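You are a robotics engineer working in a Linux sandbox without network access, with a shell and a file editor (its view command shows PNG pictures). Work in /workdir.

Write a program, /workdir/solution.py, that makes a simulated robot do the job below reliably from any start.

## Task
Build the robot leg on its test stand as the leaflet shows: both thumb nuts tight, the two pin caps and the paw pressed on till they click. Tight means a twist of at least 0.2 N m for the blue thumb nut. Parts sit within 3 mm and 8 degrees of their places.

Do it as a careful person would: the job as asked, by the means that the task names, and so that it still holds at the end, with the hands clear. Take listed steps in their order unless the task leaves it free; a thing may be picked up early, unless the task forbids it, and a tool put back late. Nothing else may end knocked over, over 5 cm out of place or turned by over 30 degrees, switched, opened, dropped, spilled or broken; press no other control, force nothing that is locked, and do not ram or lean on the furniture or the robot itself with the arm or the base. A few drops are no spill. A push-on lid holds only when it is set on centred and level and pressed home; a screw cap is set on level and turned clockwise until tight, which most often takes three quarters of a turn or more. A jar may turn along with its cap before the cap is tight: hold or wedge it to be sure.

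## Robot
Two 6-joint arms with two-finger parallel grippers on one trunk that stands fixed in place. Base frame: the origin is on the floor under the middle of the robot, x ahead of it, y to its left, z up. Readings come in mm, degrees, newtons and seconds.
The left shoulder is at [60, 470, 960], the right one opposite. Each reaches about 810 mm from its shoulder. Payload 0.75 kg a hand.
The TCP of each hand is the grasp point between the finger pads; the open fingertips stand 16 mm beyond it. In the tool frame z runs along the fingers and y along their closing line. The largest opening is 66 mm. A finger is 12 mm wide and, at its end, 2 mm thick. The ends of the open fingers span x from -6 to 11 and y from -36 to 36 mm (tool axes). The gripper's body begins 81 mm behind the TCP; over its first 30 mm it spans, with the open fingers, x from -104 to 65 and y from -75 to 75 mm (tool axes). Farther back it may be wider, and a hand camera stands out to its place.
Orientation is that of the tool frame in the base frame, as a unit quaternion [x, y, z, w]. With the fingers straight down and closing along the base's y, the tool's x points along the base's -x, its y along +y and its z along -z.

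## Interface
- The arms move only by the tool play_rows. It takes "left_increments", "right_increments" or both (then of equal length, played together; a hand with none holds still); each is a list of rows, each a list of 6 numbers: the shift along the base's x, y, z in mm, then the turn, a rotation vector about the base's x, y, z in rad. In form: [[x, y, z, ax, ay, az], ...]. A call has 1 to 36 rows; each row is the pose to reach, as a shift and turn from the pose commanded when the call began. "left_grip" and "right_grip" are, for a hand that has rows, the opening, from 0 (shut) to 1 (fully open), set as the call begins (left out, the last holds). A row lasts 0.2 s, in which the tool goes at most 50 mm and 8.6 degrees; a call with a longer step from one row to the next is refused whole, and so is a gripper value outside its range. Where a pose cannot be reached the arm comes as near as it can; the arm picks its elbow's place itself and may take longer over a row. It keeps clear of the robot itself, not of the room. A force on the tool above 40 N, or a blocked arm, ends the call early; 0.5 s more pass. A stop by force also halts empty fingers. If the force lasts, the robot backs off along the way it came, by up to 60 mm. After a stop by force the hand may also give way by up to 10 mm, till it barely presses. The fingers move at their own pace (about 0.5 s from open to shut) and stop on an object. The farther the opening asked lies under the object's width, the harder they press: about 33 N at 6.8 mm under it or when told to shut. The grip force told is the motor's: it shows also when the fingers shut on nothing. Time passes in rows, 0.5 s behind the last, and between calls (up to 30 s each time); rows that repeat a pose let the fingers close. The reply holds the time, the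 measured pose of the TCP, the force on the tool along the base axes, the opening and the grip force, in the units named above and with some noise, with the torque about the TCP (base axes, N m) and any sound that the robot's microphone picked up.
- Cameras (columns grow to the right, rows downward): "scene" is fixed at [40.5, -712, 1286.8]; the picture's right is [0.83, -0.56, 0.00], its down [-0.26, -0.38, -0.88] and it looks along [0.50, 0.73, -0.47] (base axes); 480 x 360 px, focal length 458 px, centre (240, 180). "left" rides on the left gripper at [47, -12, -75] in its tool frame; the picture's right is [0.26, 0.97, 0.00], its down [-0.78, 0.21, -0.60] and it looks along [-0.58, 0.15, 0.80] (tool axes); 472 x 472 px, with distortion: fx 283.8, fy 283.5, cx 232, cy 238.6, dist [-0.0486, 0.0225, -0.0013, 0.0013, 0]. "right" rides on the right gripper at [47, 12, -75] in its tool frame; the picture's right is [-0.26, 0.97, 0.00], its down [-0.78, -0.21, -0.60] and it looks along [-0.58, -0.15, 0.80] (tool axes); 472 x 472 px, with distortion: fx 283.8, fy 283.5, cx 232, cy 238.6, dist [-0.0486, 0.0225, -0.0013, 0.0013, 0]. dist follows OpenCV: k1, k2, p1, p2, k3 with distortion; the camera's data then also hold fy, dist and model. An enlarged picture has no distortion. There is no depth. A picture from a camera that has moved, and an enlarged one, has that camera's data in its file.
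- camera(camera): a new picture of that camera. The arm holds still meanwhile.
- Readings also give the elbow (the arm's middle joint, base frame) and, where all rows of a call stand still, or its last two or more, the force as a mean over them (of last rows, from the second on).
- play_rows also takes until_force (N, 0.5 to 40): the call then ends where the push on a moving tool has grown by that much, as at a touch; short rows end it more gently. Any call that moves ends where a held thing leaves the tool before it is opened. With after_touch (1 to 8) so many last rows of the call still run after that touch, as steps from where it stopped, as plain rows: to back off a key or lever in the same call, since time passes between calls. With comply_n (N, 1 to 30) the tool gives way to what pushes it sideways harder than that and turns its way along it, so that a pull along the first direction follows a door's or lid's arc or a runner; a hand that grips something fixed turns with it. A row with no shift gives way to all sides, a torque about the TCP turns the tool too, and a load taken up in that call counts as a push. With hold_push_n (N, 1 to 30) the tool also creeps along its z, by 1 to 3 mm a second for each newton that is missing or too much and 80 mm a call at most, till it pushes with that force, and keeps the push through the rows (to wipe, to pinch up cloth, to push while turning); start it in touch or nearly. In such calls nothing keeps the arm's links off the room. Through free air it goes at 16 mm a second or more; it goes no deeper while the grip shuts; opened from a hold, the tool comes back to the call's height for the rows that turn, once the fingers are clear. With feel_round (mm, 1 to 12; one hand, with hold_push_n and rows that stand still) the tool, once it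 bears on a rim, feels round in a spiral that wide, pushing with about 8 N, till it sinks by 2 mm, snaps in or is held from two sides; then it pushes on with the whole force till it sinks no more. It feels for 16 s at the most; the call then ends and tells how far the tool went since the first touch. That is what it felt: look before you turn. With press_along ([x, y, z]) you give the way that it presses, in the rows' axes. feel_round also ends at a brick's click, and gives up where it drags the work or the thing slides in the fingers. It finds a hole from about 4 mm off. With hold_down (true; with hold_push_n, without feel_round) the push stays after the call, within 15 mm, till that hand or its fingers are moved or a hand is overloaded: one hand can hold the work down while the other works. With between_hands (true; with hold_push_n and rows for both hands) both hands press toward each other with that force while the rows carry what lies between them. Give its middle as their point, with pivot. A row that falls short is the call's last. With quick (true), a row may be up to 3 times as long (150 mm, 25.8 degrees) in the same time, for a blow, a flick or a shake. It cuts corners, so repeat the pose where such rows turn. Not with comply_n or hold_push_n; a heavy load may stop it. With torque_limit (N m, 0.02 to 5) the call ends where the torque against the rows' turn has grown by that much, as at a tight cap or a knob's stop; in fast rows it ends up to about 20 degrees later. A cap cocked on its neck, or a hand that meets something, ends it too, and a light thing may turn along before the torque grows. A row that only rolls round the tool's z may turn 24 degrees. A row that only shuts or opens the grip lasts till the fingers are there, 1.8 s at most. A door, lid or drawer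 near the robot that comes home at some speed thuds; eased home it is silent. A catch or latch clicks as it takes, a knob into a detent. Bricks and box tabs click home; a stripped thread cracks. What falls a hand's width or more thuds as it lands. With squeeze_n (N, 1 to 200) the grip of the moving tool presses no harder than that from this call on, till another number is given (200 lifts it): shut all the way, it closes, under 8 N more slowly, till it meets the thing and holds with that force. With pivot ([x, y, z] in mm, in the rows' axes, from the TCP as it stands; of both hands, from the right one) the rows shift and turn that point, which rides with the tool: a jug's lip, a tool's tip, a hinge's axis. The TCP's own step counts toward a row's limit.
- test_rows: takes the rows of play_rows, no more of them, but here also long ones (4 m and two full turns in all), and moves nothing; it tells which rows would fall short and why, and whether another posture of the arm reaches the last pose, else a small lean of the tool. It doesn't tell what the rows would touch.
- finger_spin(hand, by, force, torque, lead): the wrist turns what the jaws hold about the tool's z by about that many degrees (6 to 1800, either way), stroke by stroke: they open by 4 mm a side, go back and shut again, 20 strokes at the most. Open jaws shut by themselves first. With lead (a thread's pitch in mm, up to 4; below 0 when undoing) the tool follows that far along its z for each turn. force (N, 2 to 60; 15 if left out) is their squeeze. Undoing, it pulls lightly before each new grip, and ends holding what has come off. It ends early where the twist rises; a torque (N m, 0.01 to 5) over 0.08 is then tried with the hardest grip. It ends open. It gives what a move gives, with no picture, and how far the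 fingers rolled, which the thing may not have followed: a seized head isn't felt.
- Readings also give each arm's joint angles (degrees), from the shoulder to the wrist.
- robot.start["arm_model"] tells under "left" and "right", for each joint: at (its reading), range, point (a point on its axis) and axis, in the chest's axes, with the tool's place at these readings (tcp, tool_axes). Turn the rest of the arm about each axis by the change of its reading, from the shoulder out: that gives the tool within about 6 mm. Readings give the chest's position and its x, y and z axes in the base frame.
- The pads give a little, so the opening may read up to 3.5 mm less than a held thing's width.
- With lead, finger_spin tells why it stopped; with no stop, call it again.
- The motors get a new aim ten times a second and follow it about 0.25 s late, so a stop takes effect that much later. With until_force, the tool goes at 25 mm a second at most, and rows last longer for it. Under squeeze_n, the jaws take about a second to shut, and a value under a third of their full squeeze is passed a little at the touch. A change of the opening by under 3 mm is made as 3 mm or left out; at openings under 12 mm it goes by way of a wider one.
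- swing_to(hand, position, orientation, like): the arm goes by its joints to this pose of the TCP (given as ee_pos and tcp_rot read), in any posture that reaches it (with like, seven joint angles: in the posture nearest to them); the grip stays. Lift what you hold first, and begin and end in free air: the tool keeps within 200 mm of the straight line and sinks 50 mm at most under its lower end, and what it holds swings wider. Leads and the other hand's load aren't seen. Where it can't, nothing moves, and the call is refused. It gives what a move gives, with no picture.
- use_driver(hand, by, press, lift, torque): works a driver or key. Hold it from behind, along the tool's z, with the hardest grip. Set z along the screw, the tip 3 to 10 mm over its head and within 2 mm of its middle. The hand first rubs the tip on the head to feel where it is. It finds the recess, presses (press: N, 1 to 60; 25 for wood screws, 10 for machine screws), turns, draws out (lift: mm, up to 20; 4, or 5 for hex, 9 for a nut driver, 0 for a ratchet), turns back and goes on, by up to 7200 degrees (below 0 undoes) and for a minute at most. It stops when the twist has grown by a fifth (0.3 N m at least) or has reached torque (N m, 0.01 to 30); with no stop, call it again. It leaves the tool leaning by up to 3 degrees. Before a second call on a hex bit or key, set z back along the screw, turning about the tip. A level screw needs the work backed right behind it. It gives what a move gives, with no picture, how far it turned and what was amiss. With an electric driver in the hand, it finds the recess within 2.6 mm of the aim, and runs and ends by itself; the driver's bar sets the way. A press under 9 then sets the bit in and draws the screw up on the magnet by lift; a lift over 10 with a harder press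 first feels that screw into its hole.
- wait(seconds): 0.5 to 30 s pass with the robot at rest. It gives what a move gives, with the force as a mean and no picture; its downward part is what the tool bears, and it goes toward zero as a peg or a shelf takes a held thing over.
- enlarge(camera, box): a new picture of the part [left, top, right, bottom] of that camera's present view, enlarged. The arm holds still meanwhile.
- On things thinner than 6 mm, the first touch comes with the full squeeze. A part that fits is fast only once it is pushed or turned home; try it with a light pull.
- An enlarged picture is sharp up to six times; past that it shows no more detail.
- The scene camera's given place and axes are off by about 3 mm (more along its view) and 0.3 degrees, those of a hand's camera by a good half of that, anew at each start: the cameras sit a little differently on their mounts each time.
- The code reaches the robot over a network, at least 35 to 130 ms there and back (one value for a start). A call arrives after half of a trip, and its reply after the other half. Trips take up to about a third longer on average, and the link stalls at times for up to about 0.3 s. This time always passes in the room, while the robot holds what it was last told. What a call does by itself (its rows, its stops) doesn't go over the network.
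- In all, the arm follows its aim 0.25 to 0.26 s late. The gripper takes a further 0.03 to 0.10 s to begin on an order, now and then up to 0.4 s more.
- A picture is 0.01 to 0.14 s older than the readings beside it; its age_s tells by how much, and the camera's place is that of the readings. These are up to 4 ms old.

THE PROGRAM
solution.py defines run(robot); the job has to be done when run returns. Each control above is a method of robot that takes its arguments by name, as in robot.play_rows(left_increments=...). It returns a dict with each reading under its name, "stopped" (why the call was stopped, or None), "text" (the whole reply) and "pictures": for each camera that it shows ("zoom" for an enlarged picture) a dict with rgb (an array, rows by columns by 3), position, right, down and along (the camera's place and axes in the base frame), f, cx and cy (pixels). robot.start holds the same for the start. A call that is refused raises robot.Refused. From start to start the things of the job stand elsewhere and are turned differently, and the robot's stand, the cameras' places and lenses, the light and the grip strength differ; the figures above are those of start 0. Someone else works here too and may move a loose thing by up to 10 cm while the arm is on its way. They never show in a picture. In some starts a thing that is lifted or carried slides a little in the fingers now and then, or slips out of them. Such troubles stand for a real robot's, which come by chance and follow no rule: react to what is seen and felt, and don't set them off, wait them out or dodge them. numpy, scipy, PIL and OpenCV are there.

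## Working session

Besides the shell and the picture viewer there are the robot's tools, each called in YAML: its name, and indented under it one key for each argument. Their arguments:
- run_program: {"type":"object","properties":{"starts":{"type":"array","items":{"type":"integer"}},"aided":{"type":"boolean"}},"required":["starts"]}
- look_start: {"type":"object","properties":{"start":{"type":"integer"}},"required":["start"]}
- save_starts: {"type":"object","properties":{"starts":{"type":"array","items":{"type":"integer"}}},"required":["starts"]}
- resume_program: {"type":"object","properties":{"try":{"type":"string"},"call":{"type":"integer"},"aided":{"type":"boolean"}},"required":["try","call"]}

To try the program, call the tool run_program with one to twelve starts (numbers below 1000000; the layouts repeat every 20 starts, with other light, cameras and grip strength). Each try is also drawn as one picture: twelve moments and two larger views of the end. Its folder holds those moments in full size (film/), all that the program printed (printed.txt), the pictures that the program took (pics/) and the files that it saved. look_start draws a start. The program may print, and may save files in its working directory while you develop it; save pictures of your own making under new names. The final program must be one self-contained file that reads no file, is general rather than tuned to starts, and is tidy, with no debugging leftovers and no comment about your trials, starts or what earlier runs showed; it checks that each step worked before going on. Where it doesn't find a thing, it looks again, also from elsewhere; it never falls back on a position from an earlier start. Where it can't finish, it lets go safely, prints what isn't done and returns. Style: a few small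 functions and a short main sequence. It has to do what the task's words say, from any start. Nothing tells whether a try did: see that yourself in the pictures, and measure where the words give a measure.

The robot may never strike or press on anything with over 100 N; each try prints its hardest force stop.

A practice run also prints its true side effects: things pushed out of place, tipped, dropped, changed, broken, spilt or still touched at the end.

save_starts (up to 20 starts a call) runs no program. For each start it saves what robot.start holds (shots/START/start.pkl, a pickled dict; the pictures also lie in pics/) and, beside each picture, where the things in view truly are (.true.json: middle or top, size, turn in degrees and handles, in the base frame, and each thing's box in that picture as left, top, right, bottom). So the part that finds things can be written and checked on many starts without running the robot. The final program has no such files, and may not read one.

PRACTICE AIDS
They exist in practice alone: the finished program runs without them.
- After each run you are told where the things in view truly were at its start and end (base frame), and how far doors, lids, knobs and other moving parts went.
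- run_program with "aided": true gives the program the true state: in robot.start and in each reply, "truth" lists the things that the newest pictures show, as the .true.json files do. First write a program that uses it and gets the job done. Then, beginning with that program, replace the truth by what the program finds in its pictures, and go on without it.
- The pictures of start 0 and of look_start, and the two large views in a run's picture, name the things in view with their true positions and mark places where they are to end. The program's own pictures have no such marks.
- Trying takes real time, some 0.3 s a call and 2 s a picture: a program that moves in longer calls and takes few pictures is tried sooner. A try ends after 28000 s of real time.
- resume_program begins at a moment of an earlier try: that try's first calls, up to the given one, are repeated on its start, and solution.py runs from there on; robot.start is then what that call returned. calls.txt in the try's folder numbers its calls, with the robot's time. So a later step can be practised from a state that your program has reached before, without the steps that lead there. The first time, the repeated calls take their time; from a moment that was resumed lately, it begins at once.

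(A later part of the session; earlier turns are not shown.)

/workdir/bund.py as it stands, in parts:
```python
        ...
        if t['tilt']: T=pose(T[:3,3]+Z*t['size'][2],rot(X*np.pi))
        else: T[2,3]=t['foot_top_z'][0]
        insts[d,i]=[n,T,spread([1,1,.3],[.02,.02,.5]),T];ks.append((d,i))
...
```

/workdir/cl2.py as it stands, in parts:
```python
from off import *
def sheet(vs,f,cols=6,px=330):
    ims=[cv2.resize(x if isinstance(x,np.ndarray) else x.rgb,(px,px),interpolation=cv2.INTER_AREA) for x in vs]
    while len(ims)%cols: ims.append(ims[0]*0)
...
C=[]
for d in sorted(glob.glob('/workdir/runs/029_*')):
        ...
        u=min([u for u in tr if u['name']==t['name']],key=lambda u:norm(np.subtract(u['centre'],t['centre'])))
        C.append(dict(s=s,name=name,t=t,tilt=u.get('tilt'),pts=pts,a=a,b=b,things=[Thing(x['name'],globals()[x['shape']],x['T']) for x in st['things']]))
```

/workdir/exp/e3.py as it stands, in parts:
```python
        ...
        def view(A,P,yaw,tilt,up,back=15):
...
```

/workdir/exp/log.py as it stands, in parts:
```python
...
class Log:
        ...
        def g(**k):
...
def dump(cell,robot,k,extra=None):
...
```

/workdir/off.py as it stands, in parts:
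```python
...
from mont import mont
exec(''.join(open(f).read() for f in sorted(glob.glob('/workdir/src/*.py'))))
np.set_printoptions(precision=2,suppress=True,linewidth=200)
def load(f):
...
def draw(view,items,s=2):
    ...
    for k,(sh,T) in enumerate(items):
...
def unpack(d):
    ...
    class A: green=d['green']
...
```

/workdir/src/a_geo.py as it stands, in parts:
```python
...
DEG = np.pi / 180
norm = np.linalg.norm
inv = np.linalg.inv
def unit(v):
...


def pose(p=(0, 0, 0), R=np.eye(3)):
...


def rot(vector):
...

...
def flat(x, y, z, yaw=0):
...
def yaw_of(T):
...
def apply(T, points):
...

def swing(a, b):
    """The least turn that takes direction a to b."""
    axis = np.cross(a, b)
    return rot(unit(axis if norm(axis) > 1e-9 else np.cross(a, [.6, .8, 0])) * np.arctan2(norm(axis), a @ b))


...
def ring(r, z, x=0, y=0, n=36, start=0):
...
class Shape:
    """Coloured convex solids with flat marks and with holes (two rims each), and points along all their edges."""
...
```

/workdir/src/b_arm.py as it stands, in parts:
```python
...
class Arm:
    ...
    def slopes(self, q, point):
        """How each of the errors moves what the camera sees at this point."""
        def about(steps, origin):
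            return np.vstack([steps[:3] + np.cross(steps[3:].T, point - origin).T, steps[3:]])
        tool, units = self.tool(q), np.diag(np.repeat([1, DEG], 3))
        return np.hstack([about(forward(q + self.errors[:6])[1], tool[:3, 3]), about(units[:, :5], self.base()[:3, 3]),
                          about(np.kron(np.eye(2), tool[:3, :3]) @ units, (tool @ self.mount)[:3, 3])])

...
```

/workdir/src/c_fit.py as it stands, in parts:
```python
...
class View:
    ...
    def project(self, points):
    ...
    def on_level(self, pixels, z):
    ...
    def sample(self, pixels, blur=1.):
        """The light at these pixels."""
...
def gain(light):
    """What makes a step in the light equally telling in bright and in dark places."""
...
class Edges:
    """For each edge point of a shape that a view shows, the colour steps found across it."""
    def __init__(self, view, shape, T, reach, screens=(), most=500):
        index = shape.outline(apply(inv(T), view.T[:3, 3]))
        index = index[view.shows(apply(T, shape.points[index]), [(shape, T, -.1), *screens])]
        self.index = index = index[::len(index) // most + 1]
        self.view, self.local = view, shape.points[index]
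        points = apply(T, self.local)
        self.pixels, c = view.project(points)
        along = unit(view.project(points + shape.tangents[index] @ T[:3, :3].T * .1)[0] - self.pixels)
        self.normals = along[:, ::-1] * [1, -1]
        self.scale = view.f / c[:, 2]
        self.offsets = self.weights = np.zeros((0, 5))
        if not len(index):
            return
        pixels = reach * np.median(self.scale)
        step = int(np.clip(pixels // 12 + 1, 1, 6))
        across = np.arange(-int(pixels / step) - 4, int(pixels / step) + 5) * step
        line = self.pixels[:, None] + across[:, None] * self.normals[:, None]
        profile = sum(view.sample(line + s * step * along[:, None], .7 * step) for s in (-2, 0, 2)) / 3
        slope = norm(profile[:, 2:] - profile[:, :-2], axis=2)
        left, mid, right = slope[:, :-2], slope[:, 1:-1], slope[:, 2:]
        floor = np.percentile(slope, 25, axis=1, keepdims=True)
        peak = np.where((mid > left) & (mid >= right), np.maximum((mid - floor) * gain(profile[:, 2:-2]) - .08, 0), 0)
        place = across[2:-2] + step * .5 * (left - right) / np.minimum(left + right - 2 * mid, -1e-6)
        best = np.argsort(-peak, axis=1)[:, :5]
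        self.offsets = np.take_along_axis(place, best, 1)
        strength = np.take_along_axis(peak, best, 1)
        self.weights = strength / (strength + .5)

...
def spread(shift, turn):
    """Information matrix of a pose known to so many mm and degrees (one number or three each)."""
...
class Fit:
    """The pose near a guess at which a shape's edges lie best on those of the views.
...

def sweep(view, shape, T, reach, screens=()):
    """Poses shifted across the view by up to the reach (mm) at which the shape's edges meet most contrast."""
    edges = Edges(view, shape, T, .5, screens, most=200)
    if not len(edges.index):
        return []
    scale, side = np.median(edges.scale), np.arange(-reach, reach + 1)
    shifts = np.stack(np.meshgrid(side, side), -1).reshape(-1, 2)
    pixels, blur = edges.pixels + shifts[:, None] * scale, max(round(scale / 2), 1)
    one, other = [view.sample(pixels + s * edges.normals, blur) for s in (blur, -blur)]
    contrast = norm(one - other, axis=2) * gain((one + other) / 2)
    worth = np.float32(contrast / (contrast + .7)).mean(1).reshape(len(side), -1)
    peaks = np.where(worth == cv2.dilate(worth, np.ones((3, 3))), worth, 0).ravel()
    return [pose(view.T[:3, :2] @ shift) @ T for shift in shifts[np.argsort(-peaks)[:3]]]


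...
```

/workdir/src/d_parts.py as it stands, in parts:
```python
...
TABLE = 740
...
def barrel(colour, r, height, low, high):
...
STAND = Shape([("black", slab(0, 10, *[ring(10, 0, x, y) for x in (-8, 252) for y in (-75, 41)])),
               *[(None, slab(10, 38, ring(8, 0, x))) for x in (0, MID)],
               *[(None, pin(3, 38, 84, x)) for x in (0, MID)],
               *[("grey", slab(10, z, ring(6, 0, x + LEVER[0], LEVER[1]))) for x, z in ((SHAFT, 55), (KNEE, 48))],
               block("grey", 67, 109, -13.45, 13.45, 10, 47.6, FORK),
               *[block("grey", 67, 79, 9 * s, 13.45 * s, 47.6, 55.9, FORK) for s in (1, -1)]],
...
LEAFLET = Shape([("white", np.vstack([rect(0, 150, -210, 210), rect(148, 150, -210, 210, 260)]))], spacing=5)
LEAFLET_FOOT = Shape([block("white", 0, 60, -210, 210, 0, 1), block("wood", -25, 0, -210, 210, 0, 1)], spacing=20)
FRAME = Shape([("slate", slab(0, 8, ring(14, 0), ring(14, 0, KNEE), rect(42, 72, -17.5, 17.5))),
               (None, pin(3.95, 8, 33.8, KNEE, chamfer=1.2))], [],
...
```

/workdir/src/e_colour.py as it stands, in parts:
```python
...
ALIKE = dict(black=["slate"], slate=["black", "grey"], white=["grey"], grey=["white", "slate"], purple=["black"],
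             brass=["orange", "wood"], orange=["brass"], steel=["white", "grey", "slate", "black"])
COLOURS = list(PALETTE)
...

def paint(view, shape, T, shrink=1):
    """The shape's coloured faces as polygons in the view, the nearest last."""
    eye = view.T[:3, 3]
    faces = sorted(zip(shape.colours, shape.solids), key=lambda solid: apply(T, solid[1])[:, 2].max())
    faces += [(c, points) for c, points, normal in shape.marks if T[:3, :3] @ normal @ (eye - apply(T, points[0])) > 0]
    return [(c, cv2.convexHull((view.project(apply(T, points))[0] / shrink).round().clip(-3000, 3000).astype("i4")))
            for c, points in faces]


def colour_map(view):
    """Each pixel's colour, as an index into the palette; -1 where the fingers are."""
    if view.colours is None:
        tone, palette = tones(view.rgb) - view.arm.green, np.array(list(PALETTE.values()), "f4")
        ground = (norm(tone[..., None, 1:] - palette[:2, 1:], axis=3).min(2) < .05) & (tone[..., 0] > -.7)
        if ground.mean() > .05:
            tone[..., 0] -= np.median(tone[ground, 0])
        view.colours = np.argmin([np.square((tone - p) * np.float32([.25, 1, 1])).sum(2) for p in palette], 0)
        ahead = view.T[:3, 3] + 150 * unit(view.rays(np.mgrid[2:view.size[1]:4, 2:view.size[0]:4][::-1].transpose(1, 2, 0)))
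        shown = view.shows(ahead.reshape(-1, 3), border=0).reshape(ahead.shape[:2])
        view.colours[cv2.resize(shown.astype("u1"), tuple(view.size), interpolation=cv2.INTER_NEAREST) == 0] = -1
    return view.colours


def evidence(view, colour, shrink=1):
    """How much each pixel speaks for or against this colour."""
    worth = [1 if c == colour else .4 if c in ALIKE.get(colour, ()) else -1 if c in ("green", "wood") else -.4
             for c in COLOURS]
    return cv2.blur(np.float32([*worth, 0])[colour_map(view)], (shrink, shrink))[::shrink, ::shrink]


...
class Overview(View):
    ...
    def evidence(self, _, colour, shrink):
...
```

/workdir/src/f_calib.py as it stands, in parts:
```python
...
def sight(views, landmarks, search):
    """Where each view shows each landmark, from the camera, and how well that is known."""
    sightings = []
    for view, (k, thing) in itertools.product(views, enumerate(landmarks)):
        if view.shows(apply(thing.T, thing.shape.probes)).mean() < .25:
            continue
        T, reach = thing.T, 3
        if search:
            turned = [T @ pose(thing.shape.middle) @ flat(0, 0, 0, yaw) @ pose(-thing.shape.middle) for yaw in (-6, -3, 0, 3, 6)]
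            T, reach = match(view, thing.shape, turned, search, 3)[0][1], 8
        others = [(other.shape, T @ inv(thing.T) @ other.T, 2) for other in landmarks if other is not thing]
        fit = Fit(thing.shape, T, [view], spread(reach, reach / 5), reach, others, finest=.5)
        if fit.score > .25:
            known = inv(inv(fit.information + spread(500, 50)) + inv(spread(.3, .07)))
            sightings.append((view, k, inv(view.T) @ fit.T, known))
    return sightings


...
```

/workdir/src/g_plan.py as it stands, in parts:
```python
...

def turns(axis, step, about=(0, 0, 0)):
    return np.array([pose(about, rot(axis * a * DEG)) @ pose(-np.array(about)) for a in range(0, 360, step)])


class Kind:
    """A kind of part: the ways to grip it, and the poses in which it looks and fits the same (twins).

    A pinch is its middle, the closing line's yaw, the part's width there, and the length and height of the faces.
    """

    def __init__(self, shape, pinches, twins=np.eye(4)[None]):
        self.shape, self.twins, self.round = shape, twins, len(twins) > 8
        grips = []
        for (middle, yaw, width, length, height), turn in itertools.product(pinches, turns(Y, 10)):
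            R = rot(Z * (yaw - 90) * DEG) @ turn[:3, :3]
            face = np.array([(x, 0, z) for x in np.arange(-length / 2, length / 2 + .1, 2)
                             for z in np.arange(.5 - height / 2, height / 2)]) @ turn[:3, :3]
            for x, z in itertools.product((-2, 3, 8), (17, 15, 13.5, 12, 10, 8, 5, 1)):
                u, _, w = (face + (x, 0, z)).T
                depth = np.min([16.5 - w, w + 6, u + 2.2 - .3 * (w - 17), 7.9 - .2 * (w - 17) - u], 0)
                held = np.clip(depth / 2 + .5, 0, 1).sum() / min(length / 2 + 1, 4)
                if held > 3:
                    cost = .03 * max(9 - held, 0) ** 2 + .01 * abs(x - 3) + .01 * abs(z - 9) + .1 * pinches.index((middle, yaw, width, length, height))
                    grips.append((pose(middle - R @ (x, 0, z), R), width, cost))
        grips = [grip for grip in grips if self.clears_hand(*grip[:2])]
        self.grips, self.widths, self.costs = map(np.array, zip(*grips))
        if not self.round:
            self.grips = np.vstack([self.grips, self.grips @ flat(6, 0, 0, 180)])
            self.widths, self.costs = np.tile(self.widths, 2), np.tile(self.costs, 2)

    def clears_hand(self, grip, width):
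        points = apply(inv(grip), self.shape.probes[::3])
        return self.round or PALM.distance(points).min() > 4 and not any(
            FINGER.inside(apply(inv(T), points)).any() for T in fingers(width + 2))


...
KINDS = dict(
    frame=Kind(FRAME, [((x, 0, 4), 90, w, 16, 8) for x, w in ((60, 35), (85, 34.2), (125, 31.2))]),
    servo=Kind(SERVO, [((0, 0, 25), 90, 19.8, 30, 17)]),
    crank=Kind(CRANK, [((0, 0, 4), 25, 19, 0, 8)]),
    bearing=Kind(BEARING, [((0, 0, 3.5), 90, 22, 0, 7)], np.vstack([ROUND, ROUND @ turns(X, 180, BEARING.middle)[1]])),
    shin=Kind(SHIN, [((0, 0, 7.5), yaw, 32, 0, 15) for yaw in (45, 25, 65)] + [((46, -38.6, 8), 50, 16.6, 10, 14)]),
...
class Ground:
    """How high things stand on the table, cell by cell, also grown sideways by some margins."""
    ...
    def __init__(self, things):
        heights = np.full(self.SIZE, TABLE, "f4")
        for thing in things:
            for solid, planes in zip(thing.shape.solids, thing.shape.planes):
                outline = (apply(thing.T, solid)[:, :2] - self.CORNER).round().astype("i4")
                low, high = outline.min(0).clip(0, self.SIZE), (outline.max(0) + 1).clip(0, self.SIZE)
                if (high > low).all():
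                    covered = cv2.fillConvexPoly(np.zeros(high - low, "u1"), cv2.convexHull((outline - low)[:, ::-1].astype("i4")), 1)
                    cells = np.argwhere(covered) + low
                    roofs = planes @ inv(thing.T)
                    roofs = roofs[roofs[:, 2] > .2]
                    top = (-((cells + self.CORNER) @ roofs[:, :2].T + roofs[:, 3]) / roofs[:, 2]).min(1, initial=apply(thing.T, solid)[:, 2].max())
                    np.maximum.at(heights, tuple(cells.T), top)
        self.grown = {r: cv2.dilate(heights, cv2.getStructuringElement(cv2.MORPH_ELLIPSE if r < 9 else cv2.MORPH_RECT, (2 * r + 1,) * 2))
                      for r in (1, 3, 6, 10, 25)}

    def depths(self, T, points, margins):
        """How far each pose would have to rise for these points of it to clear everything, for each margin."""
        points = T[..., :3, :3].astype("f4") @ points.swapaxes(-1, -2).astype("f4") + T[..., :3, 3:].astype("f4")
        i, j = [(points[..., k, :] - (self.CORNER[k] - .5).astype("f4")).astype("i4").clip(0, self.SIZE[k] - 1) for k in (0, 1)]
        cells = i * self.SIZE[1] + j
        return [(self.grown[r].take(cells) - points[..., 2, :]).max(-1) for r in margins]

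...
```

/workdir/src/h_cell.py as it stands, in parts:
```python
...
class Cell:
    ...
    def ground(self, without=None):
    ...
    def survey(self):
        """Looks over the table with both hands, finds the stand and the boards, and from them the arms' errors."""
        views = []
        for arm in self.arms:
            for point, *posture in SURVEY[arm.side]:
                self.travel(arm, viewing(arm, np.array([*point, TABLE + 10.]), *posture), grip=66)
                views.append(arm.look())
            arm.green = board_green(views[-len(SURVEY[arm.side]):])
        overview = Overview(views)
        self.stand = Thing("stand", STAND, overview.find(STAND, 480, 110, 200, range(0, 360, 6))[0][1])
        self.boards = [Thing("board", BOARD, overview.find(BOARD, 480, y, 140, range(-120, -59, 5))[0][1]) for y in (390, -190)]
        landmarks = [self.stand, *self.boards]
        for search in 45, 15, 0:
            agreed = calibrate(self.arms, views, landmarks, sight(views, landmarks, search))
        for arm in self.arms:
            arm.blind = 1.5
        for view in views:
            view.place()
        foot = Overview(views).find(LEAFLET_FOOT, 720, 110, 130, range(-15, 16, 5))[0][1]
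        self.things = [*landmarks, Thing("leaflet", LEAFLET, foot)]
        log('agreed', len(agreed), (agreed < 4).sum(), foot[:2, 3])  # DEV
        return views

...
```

View /workdir/v/a.png

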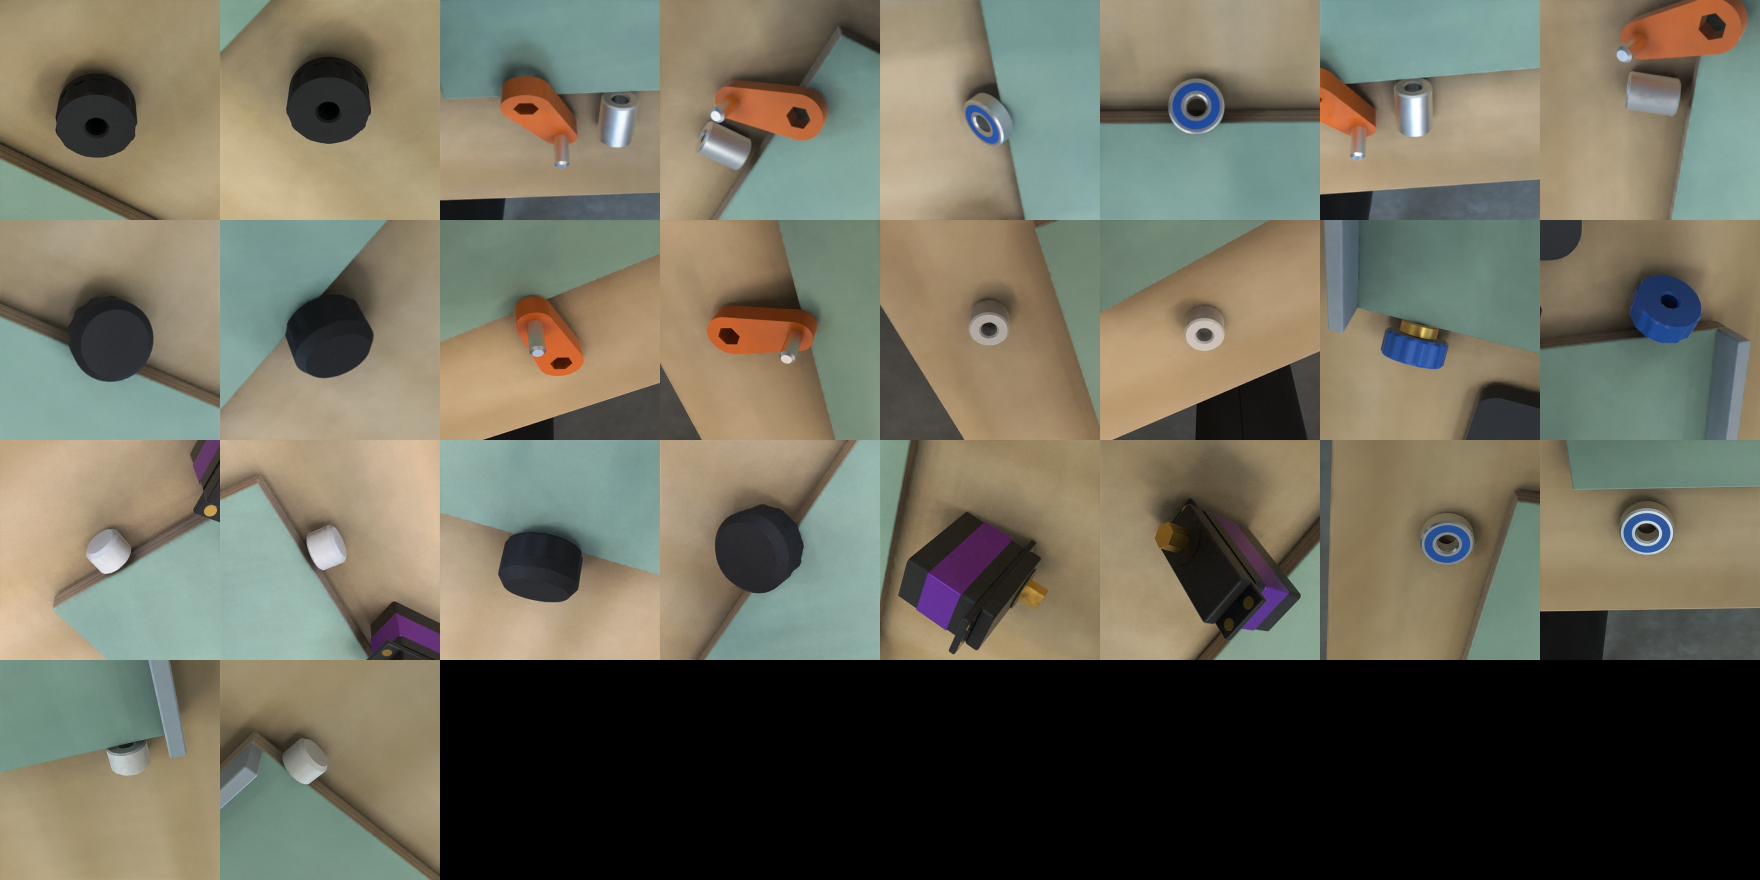

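```bash
cd /workdir && cat > sub.py <<'E'
def sub(f,a,b,n=1):
    f='/workdir/src/'+f+'.py';s=open(f).read();assert a in s,(f,a);open(f,'w').write(s.replace(a,b,n))
def between(f,a,z,b):
    f='/workdir/src/'+f+'.py';s=open(f).read();i=s.index(a);j=s.index(z,i) if z else len(s);open(f,'w').write(s[:i]+b+s[j:])
E
python - <<'E'
from sub import *
between('e_colour','def paint(','def colour_map','''def paint(view, shape, T, shrink=1):
    """The shape's coloured faces as polygons in the view, the nearest last."""
    eye, polygons = view.T[:3, 3], []
    faces = sorted(zip(shape.colours, shape.solids), key=lambda solid: apply(T, solid[1])[:, 2].max())
    faces += [(c, points) for c, points, normal in shape.marks if T[:3, :3] @ normal @ (eye - apply(T, points[0])) > 0]
    for colour, points in faces:
        c = apply(inv(view.T) @ T, points)
        front, back = c[c[:, 2] > 20, None], c[c[:, 2] <= 20]
        if len(front):
            cuts = front + (back - front) * (20 - front[..., 2:]) / (back[:, 2:] - front[..., 2:])
            c = np.vstack([front[:, 0], cuts.reshape(-1, 3)])
            pixels = (c[:, :2] / c[:, 2:] * view.f + view.centre) / shrink
            polygons.append((colour or "steel", cv2.convexHull(pixels.round().astype("i4"))))
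    return polygons


''')
between('e_colour','def evidence(',None,'''def unexplained(view, known):
    """The view's colours without those of the known things."""
    colours = colour_map(view).copy()
    for thing in known:
        for colour, polygon in paint(view, thing.shape, thing.T):
            mask = cv2.fillConvexPoly(np.zeros(colours.shape, "u1"), polygon, 1)
            mask = cv2.polylines(mask, [polygon], True, 1, int(view.f / 70)) > 0
            if colour != "green":
                colours[mask & ((worth(colour)[colours] > 0) | (thing.shape in (LEAFLET, SPOT)))] = -1
    return colours


def worth(colour):
    """How much each colour of the palette, and an unknown one, speaks for or against this one."""
    return np.float32([1 if c == colour else .4 if c in ALIKE.get(colour, ()) else -1 if c in ("green", "wood") else -.4
                       for c in COLOURS] + [0])


def match(view, layers, shape, guesses, reach, shrink=1):
    """Slides the shape over a view's colours from each guess; gives the area found in its colours, and the pose."""
    maps, results = {}, []
    for T in guesses:
        middle = apply(T, shape.middle)
        pixel, c = view.project(middle)
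        scale = view.f / max(c[2], 50) / shrink
        r, rim = int(reach * scale) + 1, int(min(12, shape.radius / 4) * scale) + 1
        faces = paint(view, shape, T, shrink)
        corners = np.vstack([polygon for _, polygon in faces])[:, 0]
        low = np.maximum(corners.min(0) - rim, -r)
        size = np.maximum(np.minimum(corners.max(0) + rim + 1, view.size // shrink + r) - low, 1)
        colours = list(dict(faces))
        labels = np.zeros(size[::-1], "u1")
        for colour, polygon in faces:
            cv2.fillConvexPoly(labels, polygon - low.astype("i4"), colours.index(colour) + 1)
        halo = (cv2.dilate(labels, np.ones((2 * rim + 1,) * 2, "u1")) > 0) & (labels == 0)
        score = -1e-3 * norm(np.mgrid[-r:r + 1, -r:r + 1], axis=0) / r * (labels > 0).sum()
        for k, colour in enumerate(colours):
            if colour not in maps:
                votes = worth(colour)[np.array(layers)]
                votes = np.float32(votes.sum(0) / (np.count_nonzero(votes, 0) + .5))
                maps[colour] = cv2.blur(votes, (shrink, shrink))[::shrink, ::shrink]
            part = cv2.warpAffine(maps[colour], np.c_[np.eye(2), r - low], tuple(map(int, size + 2 * r)))
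            score += cv2.matchTemplate(part, np.float32(labels == k + 1), cv2.TM_CCORR)
            if k == 0:
                score -= cv2.matchTemplate(np.maximum(part, 0), np.float32(halo), cv2.TM_CCORR)
        shift = (np.array(np.unravel_index(score.argmax(), score.shape)[::-1]) - r) * shrink
        results.append((score.max() / scale ** 2, pose(view.on_level(pixel + shift, middle[2]) - middle) @ T))
    return results


def best(results):
    return max(results, key=lambda result: result[0])[1]


class Overview(View):
    """The table from high above, pieced together from several views."""

    def __init__(self, views, known=(), height=8, grain=4):
        self.T = pose((520, 80, TABLE + 4000), np.diag([1., -1, -1]))
        self.f, self.size = 4000 / grain, np.array([680, 1200]) // grain
        self.centre = self.size / 2
        level = self.on_level(np.indices(self.size).T, TABLE + height)
        self.layers = [cv2.remap(unexplained(view, known), view.project(level)[0].astype("f4"), None, cv2.INTER_NEAREST,
                                 borderValue=-1) for view in views]

    def find(self, shape, x, y, reach, yaws):
        guesses = [flat(x, y, TABLE, yaw) @ pose(-shape.middle * [1, 1, 0]) for yaw in yaws]
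        return best(match(self, self.layers, shape, guesses, reach))


def recognise(kind, views, point, known):
    """The pose near a point at which a part of this kind agrees best with two views, and how well it does."""
    shape, eyes = kind.shape, np.array([view.T[:3, 3] for view in views])
    layers = [[unexplained(view, known)] for view in views]
    screens = [(thing.shape, thing.T, -.1) for thing in known]

    def rate(guesses, reach):
        found = [match(view, layer, shape, guesses, reach, int(view.f / 160) + 1) for view, layer in zip(views, layers)]
        for pair in zip(*found):
            rays = unit(np.array([apply(T, shape.middle) for _, T in pair]) - eyes)
            ends = eyes + rays * np.linalg.lstsq(rays.T * [1, -1], eyes[1] - eyes[0], rcond=None)[0][:, None]
            T = pose(ends.mean(0), pair[0][1][:3, :3]) @ pose(-shape.middle)
            yield pair[0][0] + pair[1][0] - 3 * norm(ends[0] - ends[1]) ** 2, T

    rated = sorted(rate([pose(point, R) @ pose(-shape.middle) for R in kind.attitudes], 22), key=lambda pair: -pair[0])
    fits = []
    while rated and len(fits) < 8:
        T = rated[0][1]
        rated = [pair for pair in rated if kind.angle(pair[1], T) > 35]
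        for step in 12, 6, 6, 3:
            turned = [T @ about(shape.middle, axis * step * DEG) for axis in (0 * X, X, -X, Y, -Y, Z, -Z)]
            T = best(rate(turned, 3))
        fits.append(Fit(shape, T, views, spread(3, 12), 2.5, screens))
    return fits
''')
sub('e_colour','''        view.colours = np.argmin([np.square((tone - p) * np.float32([.25, 1, 1])).sum(2) for p in palette], 0)''','''        view.colours = np.argmin([np.square((tone - p) * np.float32([.25, 1, 1])).sum(2) for p in palette], 0).astype("i2")''')
sub('a_geo','''def swing(''','''def about(point, turn):
    """A turn, as a rotation vector, about a point."""
    return pose(point, rot(turn)) @ pose(-np.array(point))


def swing(''')
sub('b_arm','def about(steps, origin)','def at_point(steps, origin)')
s=open('src/b_arm.py').read().replace('about(forward','at_point(forward').replace('about(units','at_point(units').replace('about(np.kron','at_point(np.kron');open('src/b_arm.py','w').write(s)
between('g_plan','def turns(','class Kind','''def turns(axis, step, point=(0, 0, 0)):
    return np.array([about(point, axis * a * DEG) for a in range(0, 360, step)])


''')
sub('g_plan','''        grips = []
''','''        if self.round:
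            ups = [rot(X * tilt * DEG) @ Z for tilt in (0, 180, 90, 22, 45, 68, 120, 150)]
        elif shape.radius < 50:
            ups = [Z, -Z, *[up for a in np.arange(1, 7) * np.pi / 7 for up in ring(np.sin(a), np.cos(a), n=int(7 * np.sin(a)) * 2)]]
        else:
            ups = [Z, -Z, Y, -Y]
        self.attitudes = [T[:3, :3] @ swing(up, Z) for up in ups
                          for T in turns(Z, 360 if self.round and abs(up[2]) > .99 else 24 if shape.radius < 50 else 8)]
        grips = []
''')
sub('g_plan','''    def clears_hand(''','''    def angle(self, A, B):
        """By how many degrees two poses of the part differ."""
        cosine = ((A[:3, :3] @ self.twins[:, :3, :3] * B[:3, :3]).sum((1, 2)).max() - 1) / 2
        return np.arccos(min(cosine, 1)) / DEG

    def clears_hand(''')
sub('d_parts','FRAME = Shape(','''SPOT = Shape([barrel(None, 12, 25, 1, 1)], spacing=5)
FRAME = Shape(''')
sub('f_calib','''thing.T @ pose(thing.shape.middle) @ flat''' if False else '''[T @ pose(thing.shape.middle) @ flat(0, 0, 0, yaw) @ pose(-thing.shape.middle) for yaw in (-6, -3, 0, 3, 6)]''','''[T @ about(thing.shape.middle, Z * yaw * DEG) for yaw in (-6, -3, 0, 3, 6)]''')
sub('f_calib','match(view, thing.shape, turned, search, 3)[0][1], 8','best(match(view, [colour_map(view)], thing.shape, turned, search, 3)), 8')
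s=open('src/h_cell.py').read().replace('range(0, 360, 6))[0][1]','range(0, 360, 6))').replace('range(-120, -59, 5))[0][1]','range(-120, -59, 5))').replace('range(-15, 16, 5))[0][1]','range(-15, 16, 5))');open('src/h_cell.py','w').write(s)
E
cat > t_rec.py <<'E'
from cl2 import *
FAM=[['nut'],['crank'],['servo','paw'],['bearing','cap','spacer'],['frame'],['rod'],['cover'],['shin']]
cv2.setNumThreads(1);half=int(sys.argv[1]);out=[]
for i,c in list(enumerate(C))[half::2]:
    if len(sys.argv)>2 and c['name'] not in sys.argv[2:]: continue
    vs=[unpack(c[k]) for k in 'ab'];pt=np.r_[c['pts'].mean(0)[:2],TABLE+18]
    for n in [f for f in FAM if c['name'] in f][0]:
        t=time.time();F=recognise(KINDS[n],vs,pt,c['things'])
        out.append((i,n,time.time()-t,[(f.score,f.count,f.T) for f in F]))
pickle.dump(out,open(f'rec{half}.pkl','wb'))
E
cat > t_rec2.py <<'E'
from cl2 import *
R=sum([pickle.load(open(f'rec{h}.pkl','rb')) for h in(0,1)],[]);times={};good={}
for i,c in enumerate(C):
    H=[]
    for j,n,t,F in R:
        if j==i:
            times.setdefault(n,[]).append(t)
            for k,(s,cnt,T) in enumerate(F):
                sh=KINDS[n].shape;P=apply(T,sh.corners);tilt=np.arccos(np.clip(T[2,2],-1,1))/DEG;want=c['tilt']
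                if n in('bearing','spacer'): tilt=min(tilt,180-tilt);want=min(want,180-want)
                ok=n==c['name'] and abs(tilt-want)<6 and abs(P[:,2].min()-c['t']['foot_top_z'][0])<2 and norm(apply(T,sh.middle)-c['t']['centre'])<3
                H.append((s,n,ok,k,round(tilt),cnt,round(P[:,2].min()-c['t']['foot_top_z'][0],1)))
    if not H: continue
    H.sort(reverse=True);g=[h for h in H if h[2]][:1];b=[h for h in H if not h[2]][:1]
    f=lambda h:[(round(x[0],2),x[1],*x[3:]) for x in h]
    if not g or b and g[0][0]<b[0][0]+.08: print(i,c['s'],c['name'],c['tilt'],str(f(g)+f(b)).replace('np.float64',''))
    else: good.setdefault(c['name'],[]).append(f"{g[0][0]:.2f}/{b[0][0] if b else 0:.2f}#{min(h[3] for h in H if h[2])}".replace('0.','.'))
for n in good: print(n,round(np.mean(times[n]),1),*good[n])
E
export OMP_NUM_THREADS=1; time (python t_rec.py 0 & python t_rec.py 1; wait); python t_rec2.py
```

```text
0 51 frame 0 [((0.48), 'frame', 1, 0, 714, (0.1))]
1 51 servo 0 [((0.34), 'servo', 1, 0, 705, (-0.2))]
2 51 crank 0 [((0.61), 'crank', 2, 0, 504, (-0.3))]
3 51 bearing 0 [((0.22), 'cap', 4, 135, 322, (-3.5))]
4 51 bearing 0 [((0.21), 'bearing', 0, 9, 724, (-0.9))]
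5 51 shin 0 [((0.51), 'shin', 1, 179, 684, (-13.5))]
6 51 rod 0 [((0.64), 'rod', 0, 180, 618, (0.2))]
7 51 spacer 0 [((0.19), 'spacer', 6, 9, 459, (-0.7))]
8 51 spacer 0 [((0.12), 'cap', 6, 132, 332, (13.8))]
9 51 cover 0 [((0.55), 'cover', 1, 179, 533, (-0.4))]
10 51 cap 0 [((0.21), 'spacer', 1, 16, 371, (-10.3))]
11 51 cap 0 [((0.2), 'spacer', 6, 9, 435, (-9.5))]
12 51 nut 0 [((0.4), 'nut', 1, 0, 493, (-0.1))]
13 51 nut 0 [((0.42), 'nut', 0, 0, 505, (0.1))]
14 51 paw 180 [((0.47), 'paw', 3, 180, 464, (-0.1))]
15 52 frame 0 [((0.44), 'frame', 0, 179, 610, (-25.6))]
16 52 servo 0 [((0.38), 'servo', 0, 0, 707, (0.1))]
17 52 crank 24 [((0.38), 'crank', 3, 156, 492, (-10.7))]
18 52 bearing 0 [((0.21), 'cap', 0, 126, 283, (-3.9))]
19 52 bearing 44 [((0.42), 'bearing', 0, 43, 729, (2.4))]
20 52 shin 0 [((0.42), 'shin', 0, 0, 600, (0.2))]
21 52 rod 0 [((0.75), 'rod', 0, 180, 690, (0.1))]
22 52 spacer 90 [((0.19), 'spacer', 2, 85, 385, (2.3))]
23 52 spacer 0 [((0.11), 'spacer', 0, 38, 417, (0.7))]
24 52 cover 0 [((0.64), 'cover', 3, 179, 531, (-0.0))]
25 52 cap 0 [((0.16), 'spacer', 1, 21, 376, (-11.3))]
26 52 cap 0 [((0.22), 'cap', 3, 12, 369, (-0.9))]
27 52 nut 0 [((0.35), 'nut', 2, 1, 502, (0.1))]
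28 52 nut 0 [((0.1), 'nut', 1, 79, 536, (-2.8))]
29 52 paw 25 [((0.42), 'paw', 0, 26, 536, (3.4))]
30 53 frame 0 [((0.44), 'frame', 1, 0, 665, (0.2))]
31 53 servo 0 [((0.34), 'servo', 1, 0, 754, (0.3))]
32 53 crank 17 [((0.47), 'crank', 6, 16, 633, (1.5))]
33 53 bearing 0 [((0.37), 'bearing', 0, 1, 744, (-0.1))]
34 53 bearing 0 [((0.43), 'bearing', 6, 0, 745, (0.1))]
35 53 shin 0 [((0.34), 'shin', 0, 0, 623, (-0.1))]
36 53 rod 0 [((0.65), 'rod', 1, 180, 616, (0.8))]
37 53 spacer 0 [((0.11), 'cap', 5, 125, 296, (12.9))]
38 53 spacer 0 [((0.12), 'spacer', 7, 17, 470, (0.6))]
39 53 cover 0 [((0.71), 'cover', 0, 0, 688, (0.5))]
40 53 cap 180 [((0.16), 'bearing', 7, 50, 550, (20.8))]
41 53 cap 0 [((0.15), 'spacer', 0, 49, 474, (-6.5))]
42 53 nut 0 [((0.38), 'nut', 5, 1, 505, (0.2))]
43 53 nut 0 [((0.34), 'nut', 0, 1, 502, (0.1))]
44 53 paw 0 [((0.28), 'paw', 1, 0, 530, (1.2))]
45 54 frame 0 [((0.5), 'frame', 0, 180, 620, (-25.9))]
46 54 servo 0 [((0.34), 'servo', 0, 0, 753, (-1.0))]
47 54 crank 0 [((0.46), 'crank', 4, 180, 432, (-13.2))]
48 54 bearing 0 [((0.37), 'bearing', 1, 2, 725, (-0.5))]
49 54 bearing 0 [((0.28), 'bearing', 0, 4, 703, (-0.9))]
50 54 shin 0 [((0.46), 'shin', 0, 0, 754, (-0.5))]
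51 54 rod 0 [((0.6), 'rod', 1, 179, 694, (-0.7))]
52 54 spacer 0 [((0.15), 'cap', 4, 93, 360, (12.4))]
53 54 spacer 0 [((0.15), 'spacer', 7, 26, 405, (-6.4))]
54 54 cover 0 [((0.53), 'cover', 1, 178, 531, (-1.1))]
55 54 cap 0 [((0.21), 'cap', 4, 16, 390, (-1.2))]
56 54 cap 0 [((0.19), 'spacer', 0, 18, 455, (-9.5))]
57 54 nut 55 [((0.39), 'nut', 0, 55, 554, (6.1))]
58 54 nut 0 [((0.4), 'nut', 0, 1, 502, (-0.1))]
59 54 paw 0 [((0.4), 'paw', 0, 1, 533, (0.4))]
60 57 frame 0 [((0.41), 'frame', 0, 179, 620, (-27.0))]
61 57 servo 0 [((0.28), 'servo', 0, 0, 769, (-0.8))]
62 57 crank 0 [((0.03), 'crank', 5, 65, 367, (29.0))]
63 57 bearing 0 [((0.4), 'bearing', 0, 0, 742, (0.2))]
64 57 bearing 0 [((0.27), 'cap', 0, 141, 280, (-2.8))]
65 57 shin 0 [((0.38), 'shin', 0, 1, 580, (-0.4))]
66 57 rod 0 [((0.48), 'rod', 0, 3, 692, (-2.6))]
67 57 spacer 0 [((0.09), 'cap', 2, 128, 270, (13.5))]
68 57 spacer 0 [((0.13), 'spacer', 1, 43, 465, (3.0))]
69 57 cover 0 [((0.59), 'cover', 0, 178, 530, (-1.7))]
70 57 cap 0 [((0.18), 'cap', 6, 22, 378, (-1.6))]
71 57 cap 90 [((0.57), 'cap', 7, 90, 340, (3.0))]
72 57 nut 0 [((0.15), 'nut', 3, 140, 584, (0.5))]
73 57 nut 0 [((0.37), 'nut', 0, 0, 505, (0.1))]
74 57 paw 31 [((0.38), 'paw', 1, 31, 518, (2.0))]
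75 59 frame 0 [((0.3), 'frame', 1, 1, 715, (0.0)), ((0.36), 'frame', 0, 180, 626, (-24.8))]
76 59 servo 75 [((0.27), 'servo', 4, 75, 738, (6.2))]
77 59 crank 0 [((0.34), 'crank', 4, 0, 636, (0.0))]
78 59 bearing 180 [((0.34), 'bearing', 0, 3, 747, (-0.5))]
79 59 bearing 0 [((0.41), 'bearing', 0, 0, 746, (0.3))]
80 59 shin 0 [((0.4), 'shin', 0, 0, 751, (-0.7))]
81 59 rod 0 [((0.67), 'rod', 0, 180, 618, (-0.1))]
82 59 spacer 0 [((0.08), 'bearing', 6, 43, 232, (47.5))]
83 59 spacer 0 [((0.14), 'cap', 5, 42, 348, (8.3))]
84 59 cover 0 [((0.53), 'cover', 0, 179, 532, (-0.3))]
85 59 cap 0 [((0.22), 'spacer', 7, 8, 380, (-9.4))]
86 59 cap 90 [((0.23), 'cap', 5, 143, 261, (2.3))]
87 59 nut 0 [((0.12), 'nut', 4, 143, 542, (-0.6))]
88 59 nut 0 [((0.15), 'nut', 0, 144, 540, (-0.1))]
89 59 paw 0 [((0.25), 'paw', 0, 1, 536, (0.5))]<string>:823: RuntimeWarning: invalid value encountered in arccos
<string>:823: RuntimeWarning: invalid value encountered in arccos

real	2m39.418s
user	5m14.286s
sys	0m0.879s
```

```bash
cd /workdir && python - <<'E'
from cl2 import *
pal=np.array([(90,170,130),(200,160,110),(0,0,0),(255,255,255),(160,160,160),(70,80,100),(0,0,255),(255,120,0),(160,0,200),(220,200,0),(255,0,0)],'u1')
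ims=[]
for i in (3,7,8,10,23,25,28,37,40,67,72,87):
    c=C[i]
    for k in 'a':
        v=unpack(c[k]);ims+=[v.rgb,pal[unexplained(v,c['things'])]]
sheet(ims,'v/a.png',8,200)
E
```

```text
(no output)
```

View /workdir/v/a.png

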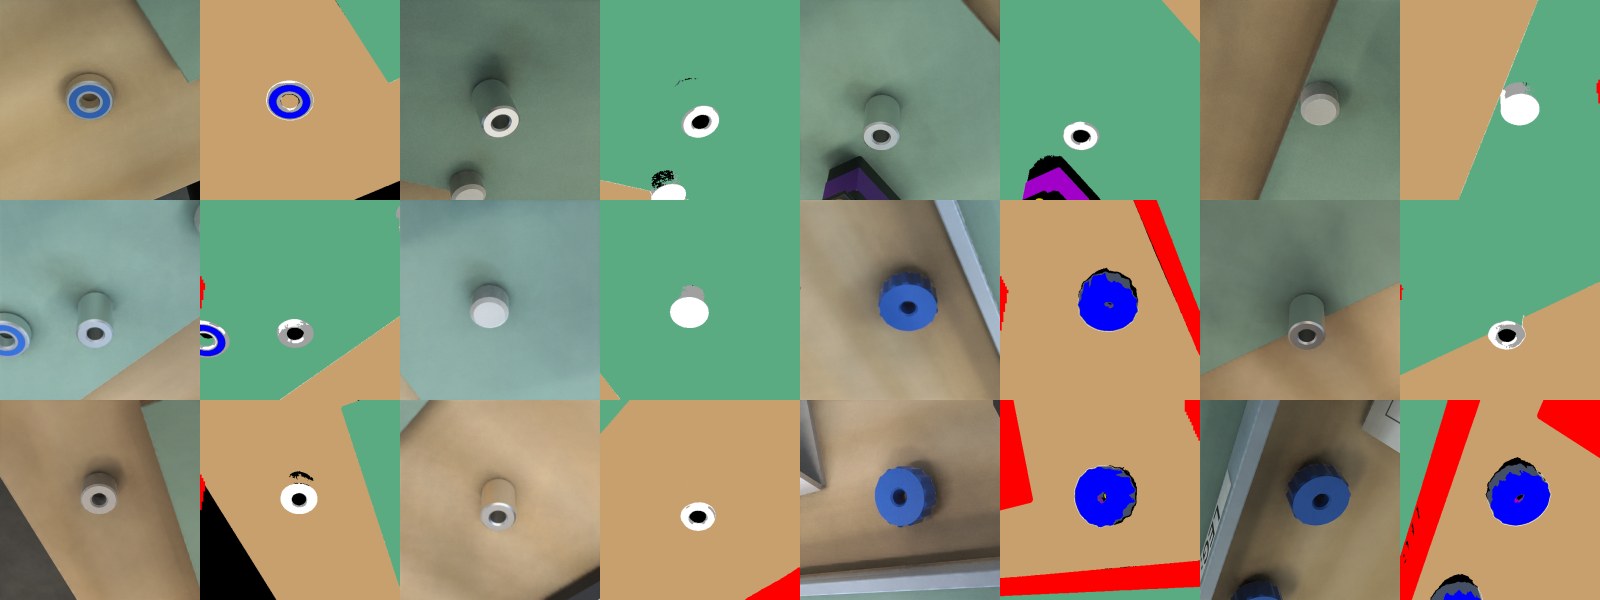

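```bash
cd /workdir && python - <<'E'
from sub import *
between('c_fit','def sweep(',None,'''def sweep(view, shape, guesses, reach, screens=(), peaks=1):
    """Slides the shape's edges over the view from each guess; gives the most contrast that they meet, and the pose."""
    scale = view.f / max(view.project(apply(guesses[0], shape.middle))[1][2], 50)
    step, results = max(round(scale * .7), 1), []
    light = view.sample(np.indices(view.size // step + 1).T * step, .8 * step)
    down, right = np.gradient(light, axis=(0, 1)) * gain(light)[..., None] * 2
    contrast = np.float32([norm(right * x + down * y, axis=2) for x, y, _ in ring(1, 0, n=16)[:8]])
    r = int(reach * scale / step) + 1
    contrast = np.pad(contrast / (contrast + .7), ((0, 0), (r, r), (r, r)))
    windows = np.lib.stride_tricks.sliding_window_view(contrast, (2 * r + 1,) * 2, (1, 2))
    for T in guesses:
        edges = Edges(view, shape, T, 0, screens, most=200)
        ways = (np.arctan2(*edges.normals.T[::-1]) / np.pi * 8).round().astype(int) % 8
        columns, rows = (edges.pixels / step).round().astype(int).T
        met = windows[ways, rows, columns].sum(0) / (len(ways) + 10)
        for k in np.argsort(-met * (met == cv2.dilate(met, np.ones((3, 3)))), None)[:peaks]:
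            shift = (np.array(divmod(k, 2 * r + 1)[::-1]) - r) * step / scale
            results.append((met.flat[k], pose(view.T[:3, :2] @ shift) @ T))
    return results


def locate(view, shape, guess, prior, reach, screens=(), frame=None):
    """The best fit within the reach (mm) of a guess."""
    guesses = [guess, *[T for _, T in sweep(view, shape, [guess], reach, screens, 3)]]
    return max((Fit(shape, T, [view], prior, 2.5, screens, frame=frame) for T in guesses), key=lambda fit: fit.score)
''')
sub('c_fit','''        if not len(index):
            return''','''        if not len(index) or not reach:
            return''')
between('e_colour','def recognise(',None,'''def recognise(kind, views, point, known, ground):
    """The pose near a point at which a part of this kind agrees best with two views, and how well it does."""
    shape, eyes = kind.shape, np.array([view.T[:3, 3] for view in views])
    layers = [[unexplained(view, known)] for view in views]
    screens = [(thing.shape, thing.T, -.1) for thing in known]

    def rate(guesses, reach):
        found = [sweep(view, shape, guesses, reach) if kind.round else
                 match(view, layer, shape, guesses, reach, int(view.f / 160) + 1) for view, layer in zip(views, layers)]
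        for (worth0, T0), (worth1, T1) in zip(*found):
            rays = unit(np.array([apply(T0, shape.middle), apply(T1, shape.middle)]) - eyes)
            ends = eyes + rays * np.linalg.lstsq(rays.T * [1, -1], eyes[1] - eyes[0], rcond=None)[0][:, None]
            T = pose(ends.mean(0), T0[:3, :3]) @ pose(-shape.middle)
            sunk, afloat = ground.depths(T, shape.corners, (-3, 6)) * np.array([1, -1])
            doubt = norm(ends[0] - ends[1]) + max(sunk - 2, afloat - 9, 0)
            yield (worth0 + worth1) / (1 + (doubt / 8) ** 2), T

    rated = sorted(rate([pose(point, R) @ pose(-shape.middle) for R in kind.attitudes], 22), key=lambda pair: -pair[0])
    fits = []
    while rated and len(fits) < 6:
        T = rated[0][1]
        rated = [pair for pair in rated if kind.angle(pair[1], T) > 35]
        for step in 10, 5, 5, 2.5:
            T = best(rate([T @ about(shape.middle, axis * step * DEG) for axis in (0 * X, X, -X, Y, -Y, Z, -Z)], 3))
        T = Fit(shape, T, views, spread(3, 12), 2.5, screens, finest=.3).T
        each = [Fit(shape, T, [view], spread(.5, .5), 1, screens) for view in views]
        fits.append((np.mean([fit.score for fit in each]), sum(fit.count for fit in each), T, ground.depths(T, shape.corners, (-3, 6))))
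    return fits
''')
between('g_plan','        self.grown = {','    def depths','''        self.grown = {r: cv2.dilate(heights, cv2.getStructuringElement(cv2.MORPH_ELLIPSE if r < 9 else cv2.MORPH_RECT, (2 * r + 1,) * 2))
                      for r in (1, 3, 6, 10, 25)}
        self.grown[-3] = cv2.erode(heights, np.ones((7, 7)))

''')
E
python - <<'E'
s=open('/workdir/t_rec.py').read().replace("c['things'])","c['things'],Ground(c['things']))").replace("[(f.score,f.count,f.T) for f in F]","F");open('/workdir/t_rec.py','w').write(s)
s=open('/workdir/cl2.py').read().replace("        C.append(dict(","        t['centre']=np.add(t['centre'],apply(st['things'][0]['T'],STAND.middle)-tr[0]['centre'])\n        C.append(dict(");open('/workdir/cl2.py','w').write(s)
s=open('/workdir/t_rec2.py').read().replace("(s,cnt,T) in","(s,cnt,T,dep) in").replace("if n in('bearing','spacer')","if n in('bearing','spacer','rod','cover')").replace("abs(P[:,2].min()-c['t']['foot_top_z'][0])<2 and norm(apply(T,sh.middle)-c['t']['centre'])<3","norm(apply(T,sh.middle)-c['t']['centre'])<6 and dep[0]<4 and (KINDS[n].round or want>0 or abs((yaw_of(T)-c['t']['yaw']+90)%180-90)<5)").replace("H.append((s,n","H.append((s*(dep[0]<4),n").replace("round(P[:,2].min()-c['t']['foot_top_z'][0],1)","round(dep[0])")
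open('/workdir/t_rec2.py','w').write(s)
E
export OMP_NUM_THREADS=1; time (python t_rec.py 0 & python t_rec.py 1; wait) 2>&1 | tail -5; python t_rec2.py | cut -c1-170 | head -40
```

```text
<string>:833: RuntimeWarning: invalid value encountered in arccos
<string>:833: RuntimeWarning: invalid value encountered in arccos
25 52 cap 0 [((0.51), 'cap', 4, 1, 392, 0), ((0.46), 'cap', 1, 179, 296, 1)]
26 52 cap 0 [((0.53), 'cap', 0, 1, 392, -1), ((0.48), 'cap', 1, 179, 296, 1)]
41 53 cap 0 [((0.38), 'cap', 0, 2, 392, -1), ((0.46), 'cap', 4, 179, 296, 0)]
53 54 spacer 0 [((0.46), 'spacer', 0, 0, 480, 1), ((0.54), 'bearing', 0, 1, 690, 1)]
56 54 cap 0 [((0.49), 'cap', 0, 1, 392, -1), ((0.47), 'cap', 2, 179, 298, 1)]
62 57 crank 0 [((0.02), 'crank', 2, 66, 201, -45)]
70 57 cap 0 [((0.43), 'cap', 0, 1, 394, 0), ((0.37), 'cap', 4, 179, 296, 1)]
71 57 cap 90 [((0.14), 'cap', 3, 91, 334, 1), ((0.15), 'cap', 0, 21, 390, -1)]
82 59 spacer 0 [((0.15), 'spacer', 1, 43, 474, -26)]
84 59 cover 0 [((0.74), 'cover', 0, 6, 846, -7), ((0.73), 'cover', 1, 6, 851, -6)]
85 59 cap 0 [((0.54), 'cap', 0, 1, 392, -1), ((0.48), 'cap', 1, 180, 296, 1)]
frame 3.1 .54/.12#0 .49/.11#0 .55/.13#0 .50/.10#0 .50/.09#0 .49/.12#0
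servo 7.7 .42/.23#0 .45/.12#0 .39/.14#0 .40/.22#0 .38/.13#0 .34/.09#4
crank 4.0 .63/.09#0 .62/.11#0 .68/.09#1 .64/.10#0 .65/.07#0
bearing 1.5 .54/.23#0 .56/.21#0 .51/.19#0 .48/.17#0 .57/.20#0 .58/.19#0 .55/.21#0 .55/.21#0 .57/.22#0 .57/.24#0 .54/.23#0 .56/.25#0
shin 3.2 .52/.09#0 .50/.06#0 .48/.08#0 .45/.07#0 .42/.05#0 .52/.06#0
rod 2.7 .77/.59#0 .76/.32#0 .78/.29#0 .65/.36#0 .55/.33#0 .79/.21#0
spacer 1.1 .54/.22#0 .54/.23#0 .42/.10#1 .46/.20#0 .49/.19#0 .48/.19#0 .49/.14#0 .46/.15#0 .47/.20#0 .46/.19#0
cover 3.0 .61/.05#0 .78/.51#0 .77/.17#0 .58/.40#0 .65/.15#0
cap 0.9 .54/.39#0 .57/.21#0 .56/.23#0 .54/.15#0 .47/.24#2
nut 1.5 .51/.13#0 .49/.13#0 .44/.19#0 .45/.19#0 .53/.15#0 .46/.17#0 .40/.20#0 .43/.18#0 .52/.21#0 .50/.17#0 .56/.20#0 .50/.20#0
paw 1.0 .52/.27#0 .49/.24#0 .51/.29#0 .47/.29#0 .45/.31#1 .40/.27#0
real	2m57.619s
user	5m45.358s
sys	0m1.513s
```

```bash
cd /workdir && python - <<'E'
from cl2 import *
R=sum([pickle.load(open(f'rec{h}.pkl','rb')) for h in(0,1)],[]);ims=[]
for i in (71,82,84,41):
    c=C[i];F=[f for j,n,t,f in R if j==i and n==c['name']][0];T=F[3 if i==71 else 0][2]
    for k in 'ab': ims.append(draw(unpack(c[k]),[(KINDS[c['name']].shape,T)],1))
sheet(ims,'v/a.png',4,400)
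E
```

```text
(no output)
```

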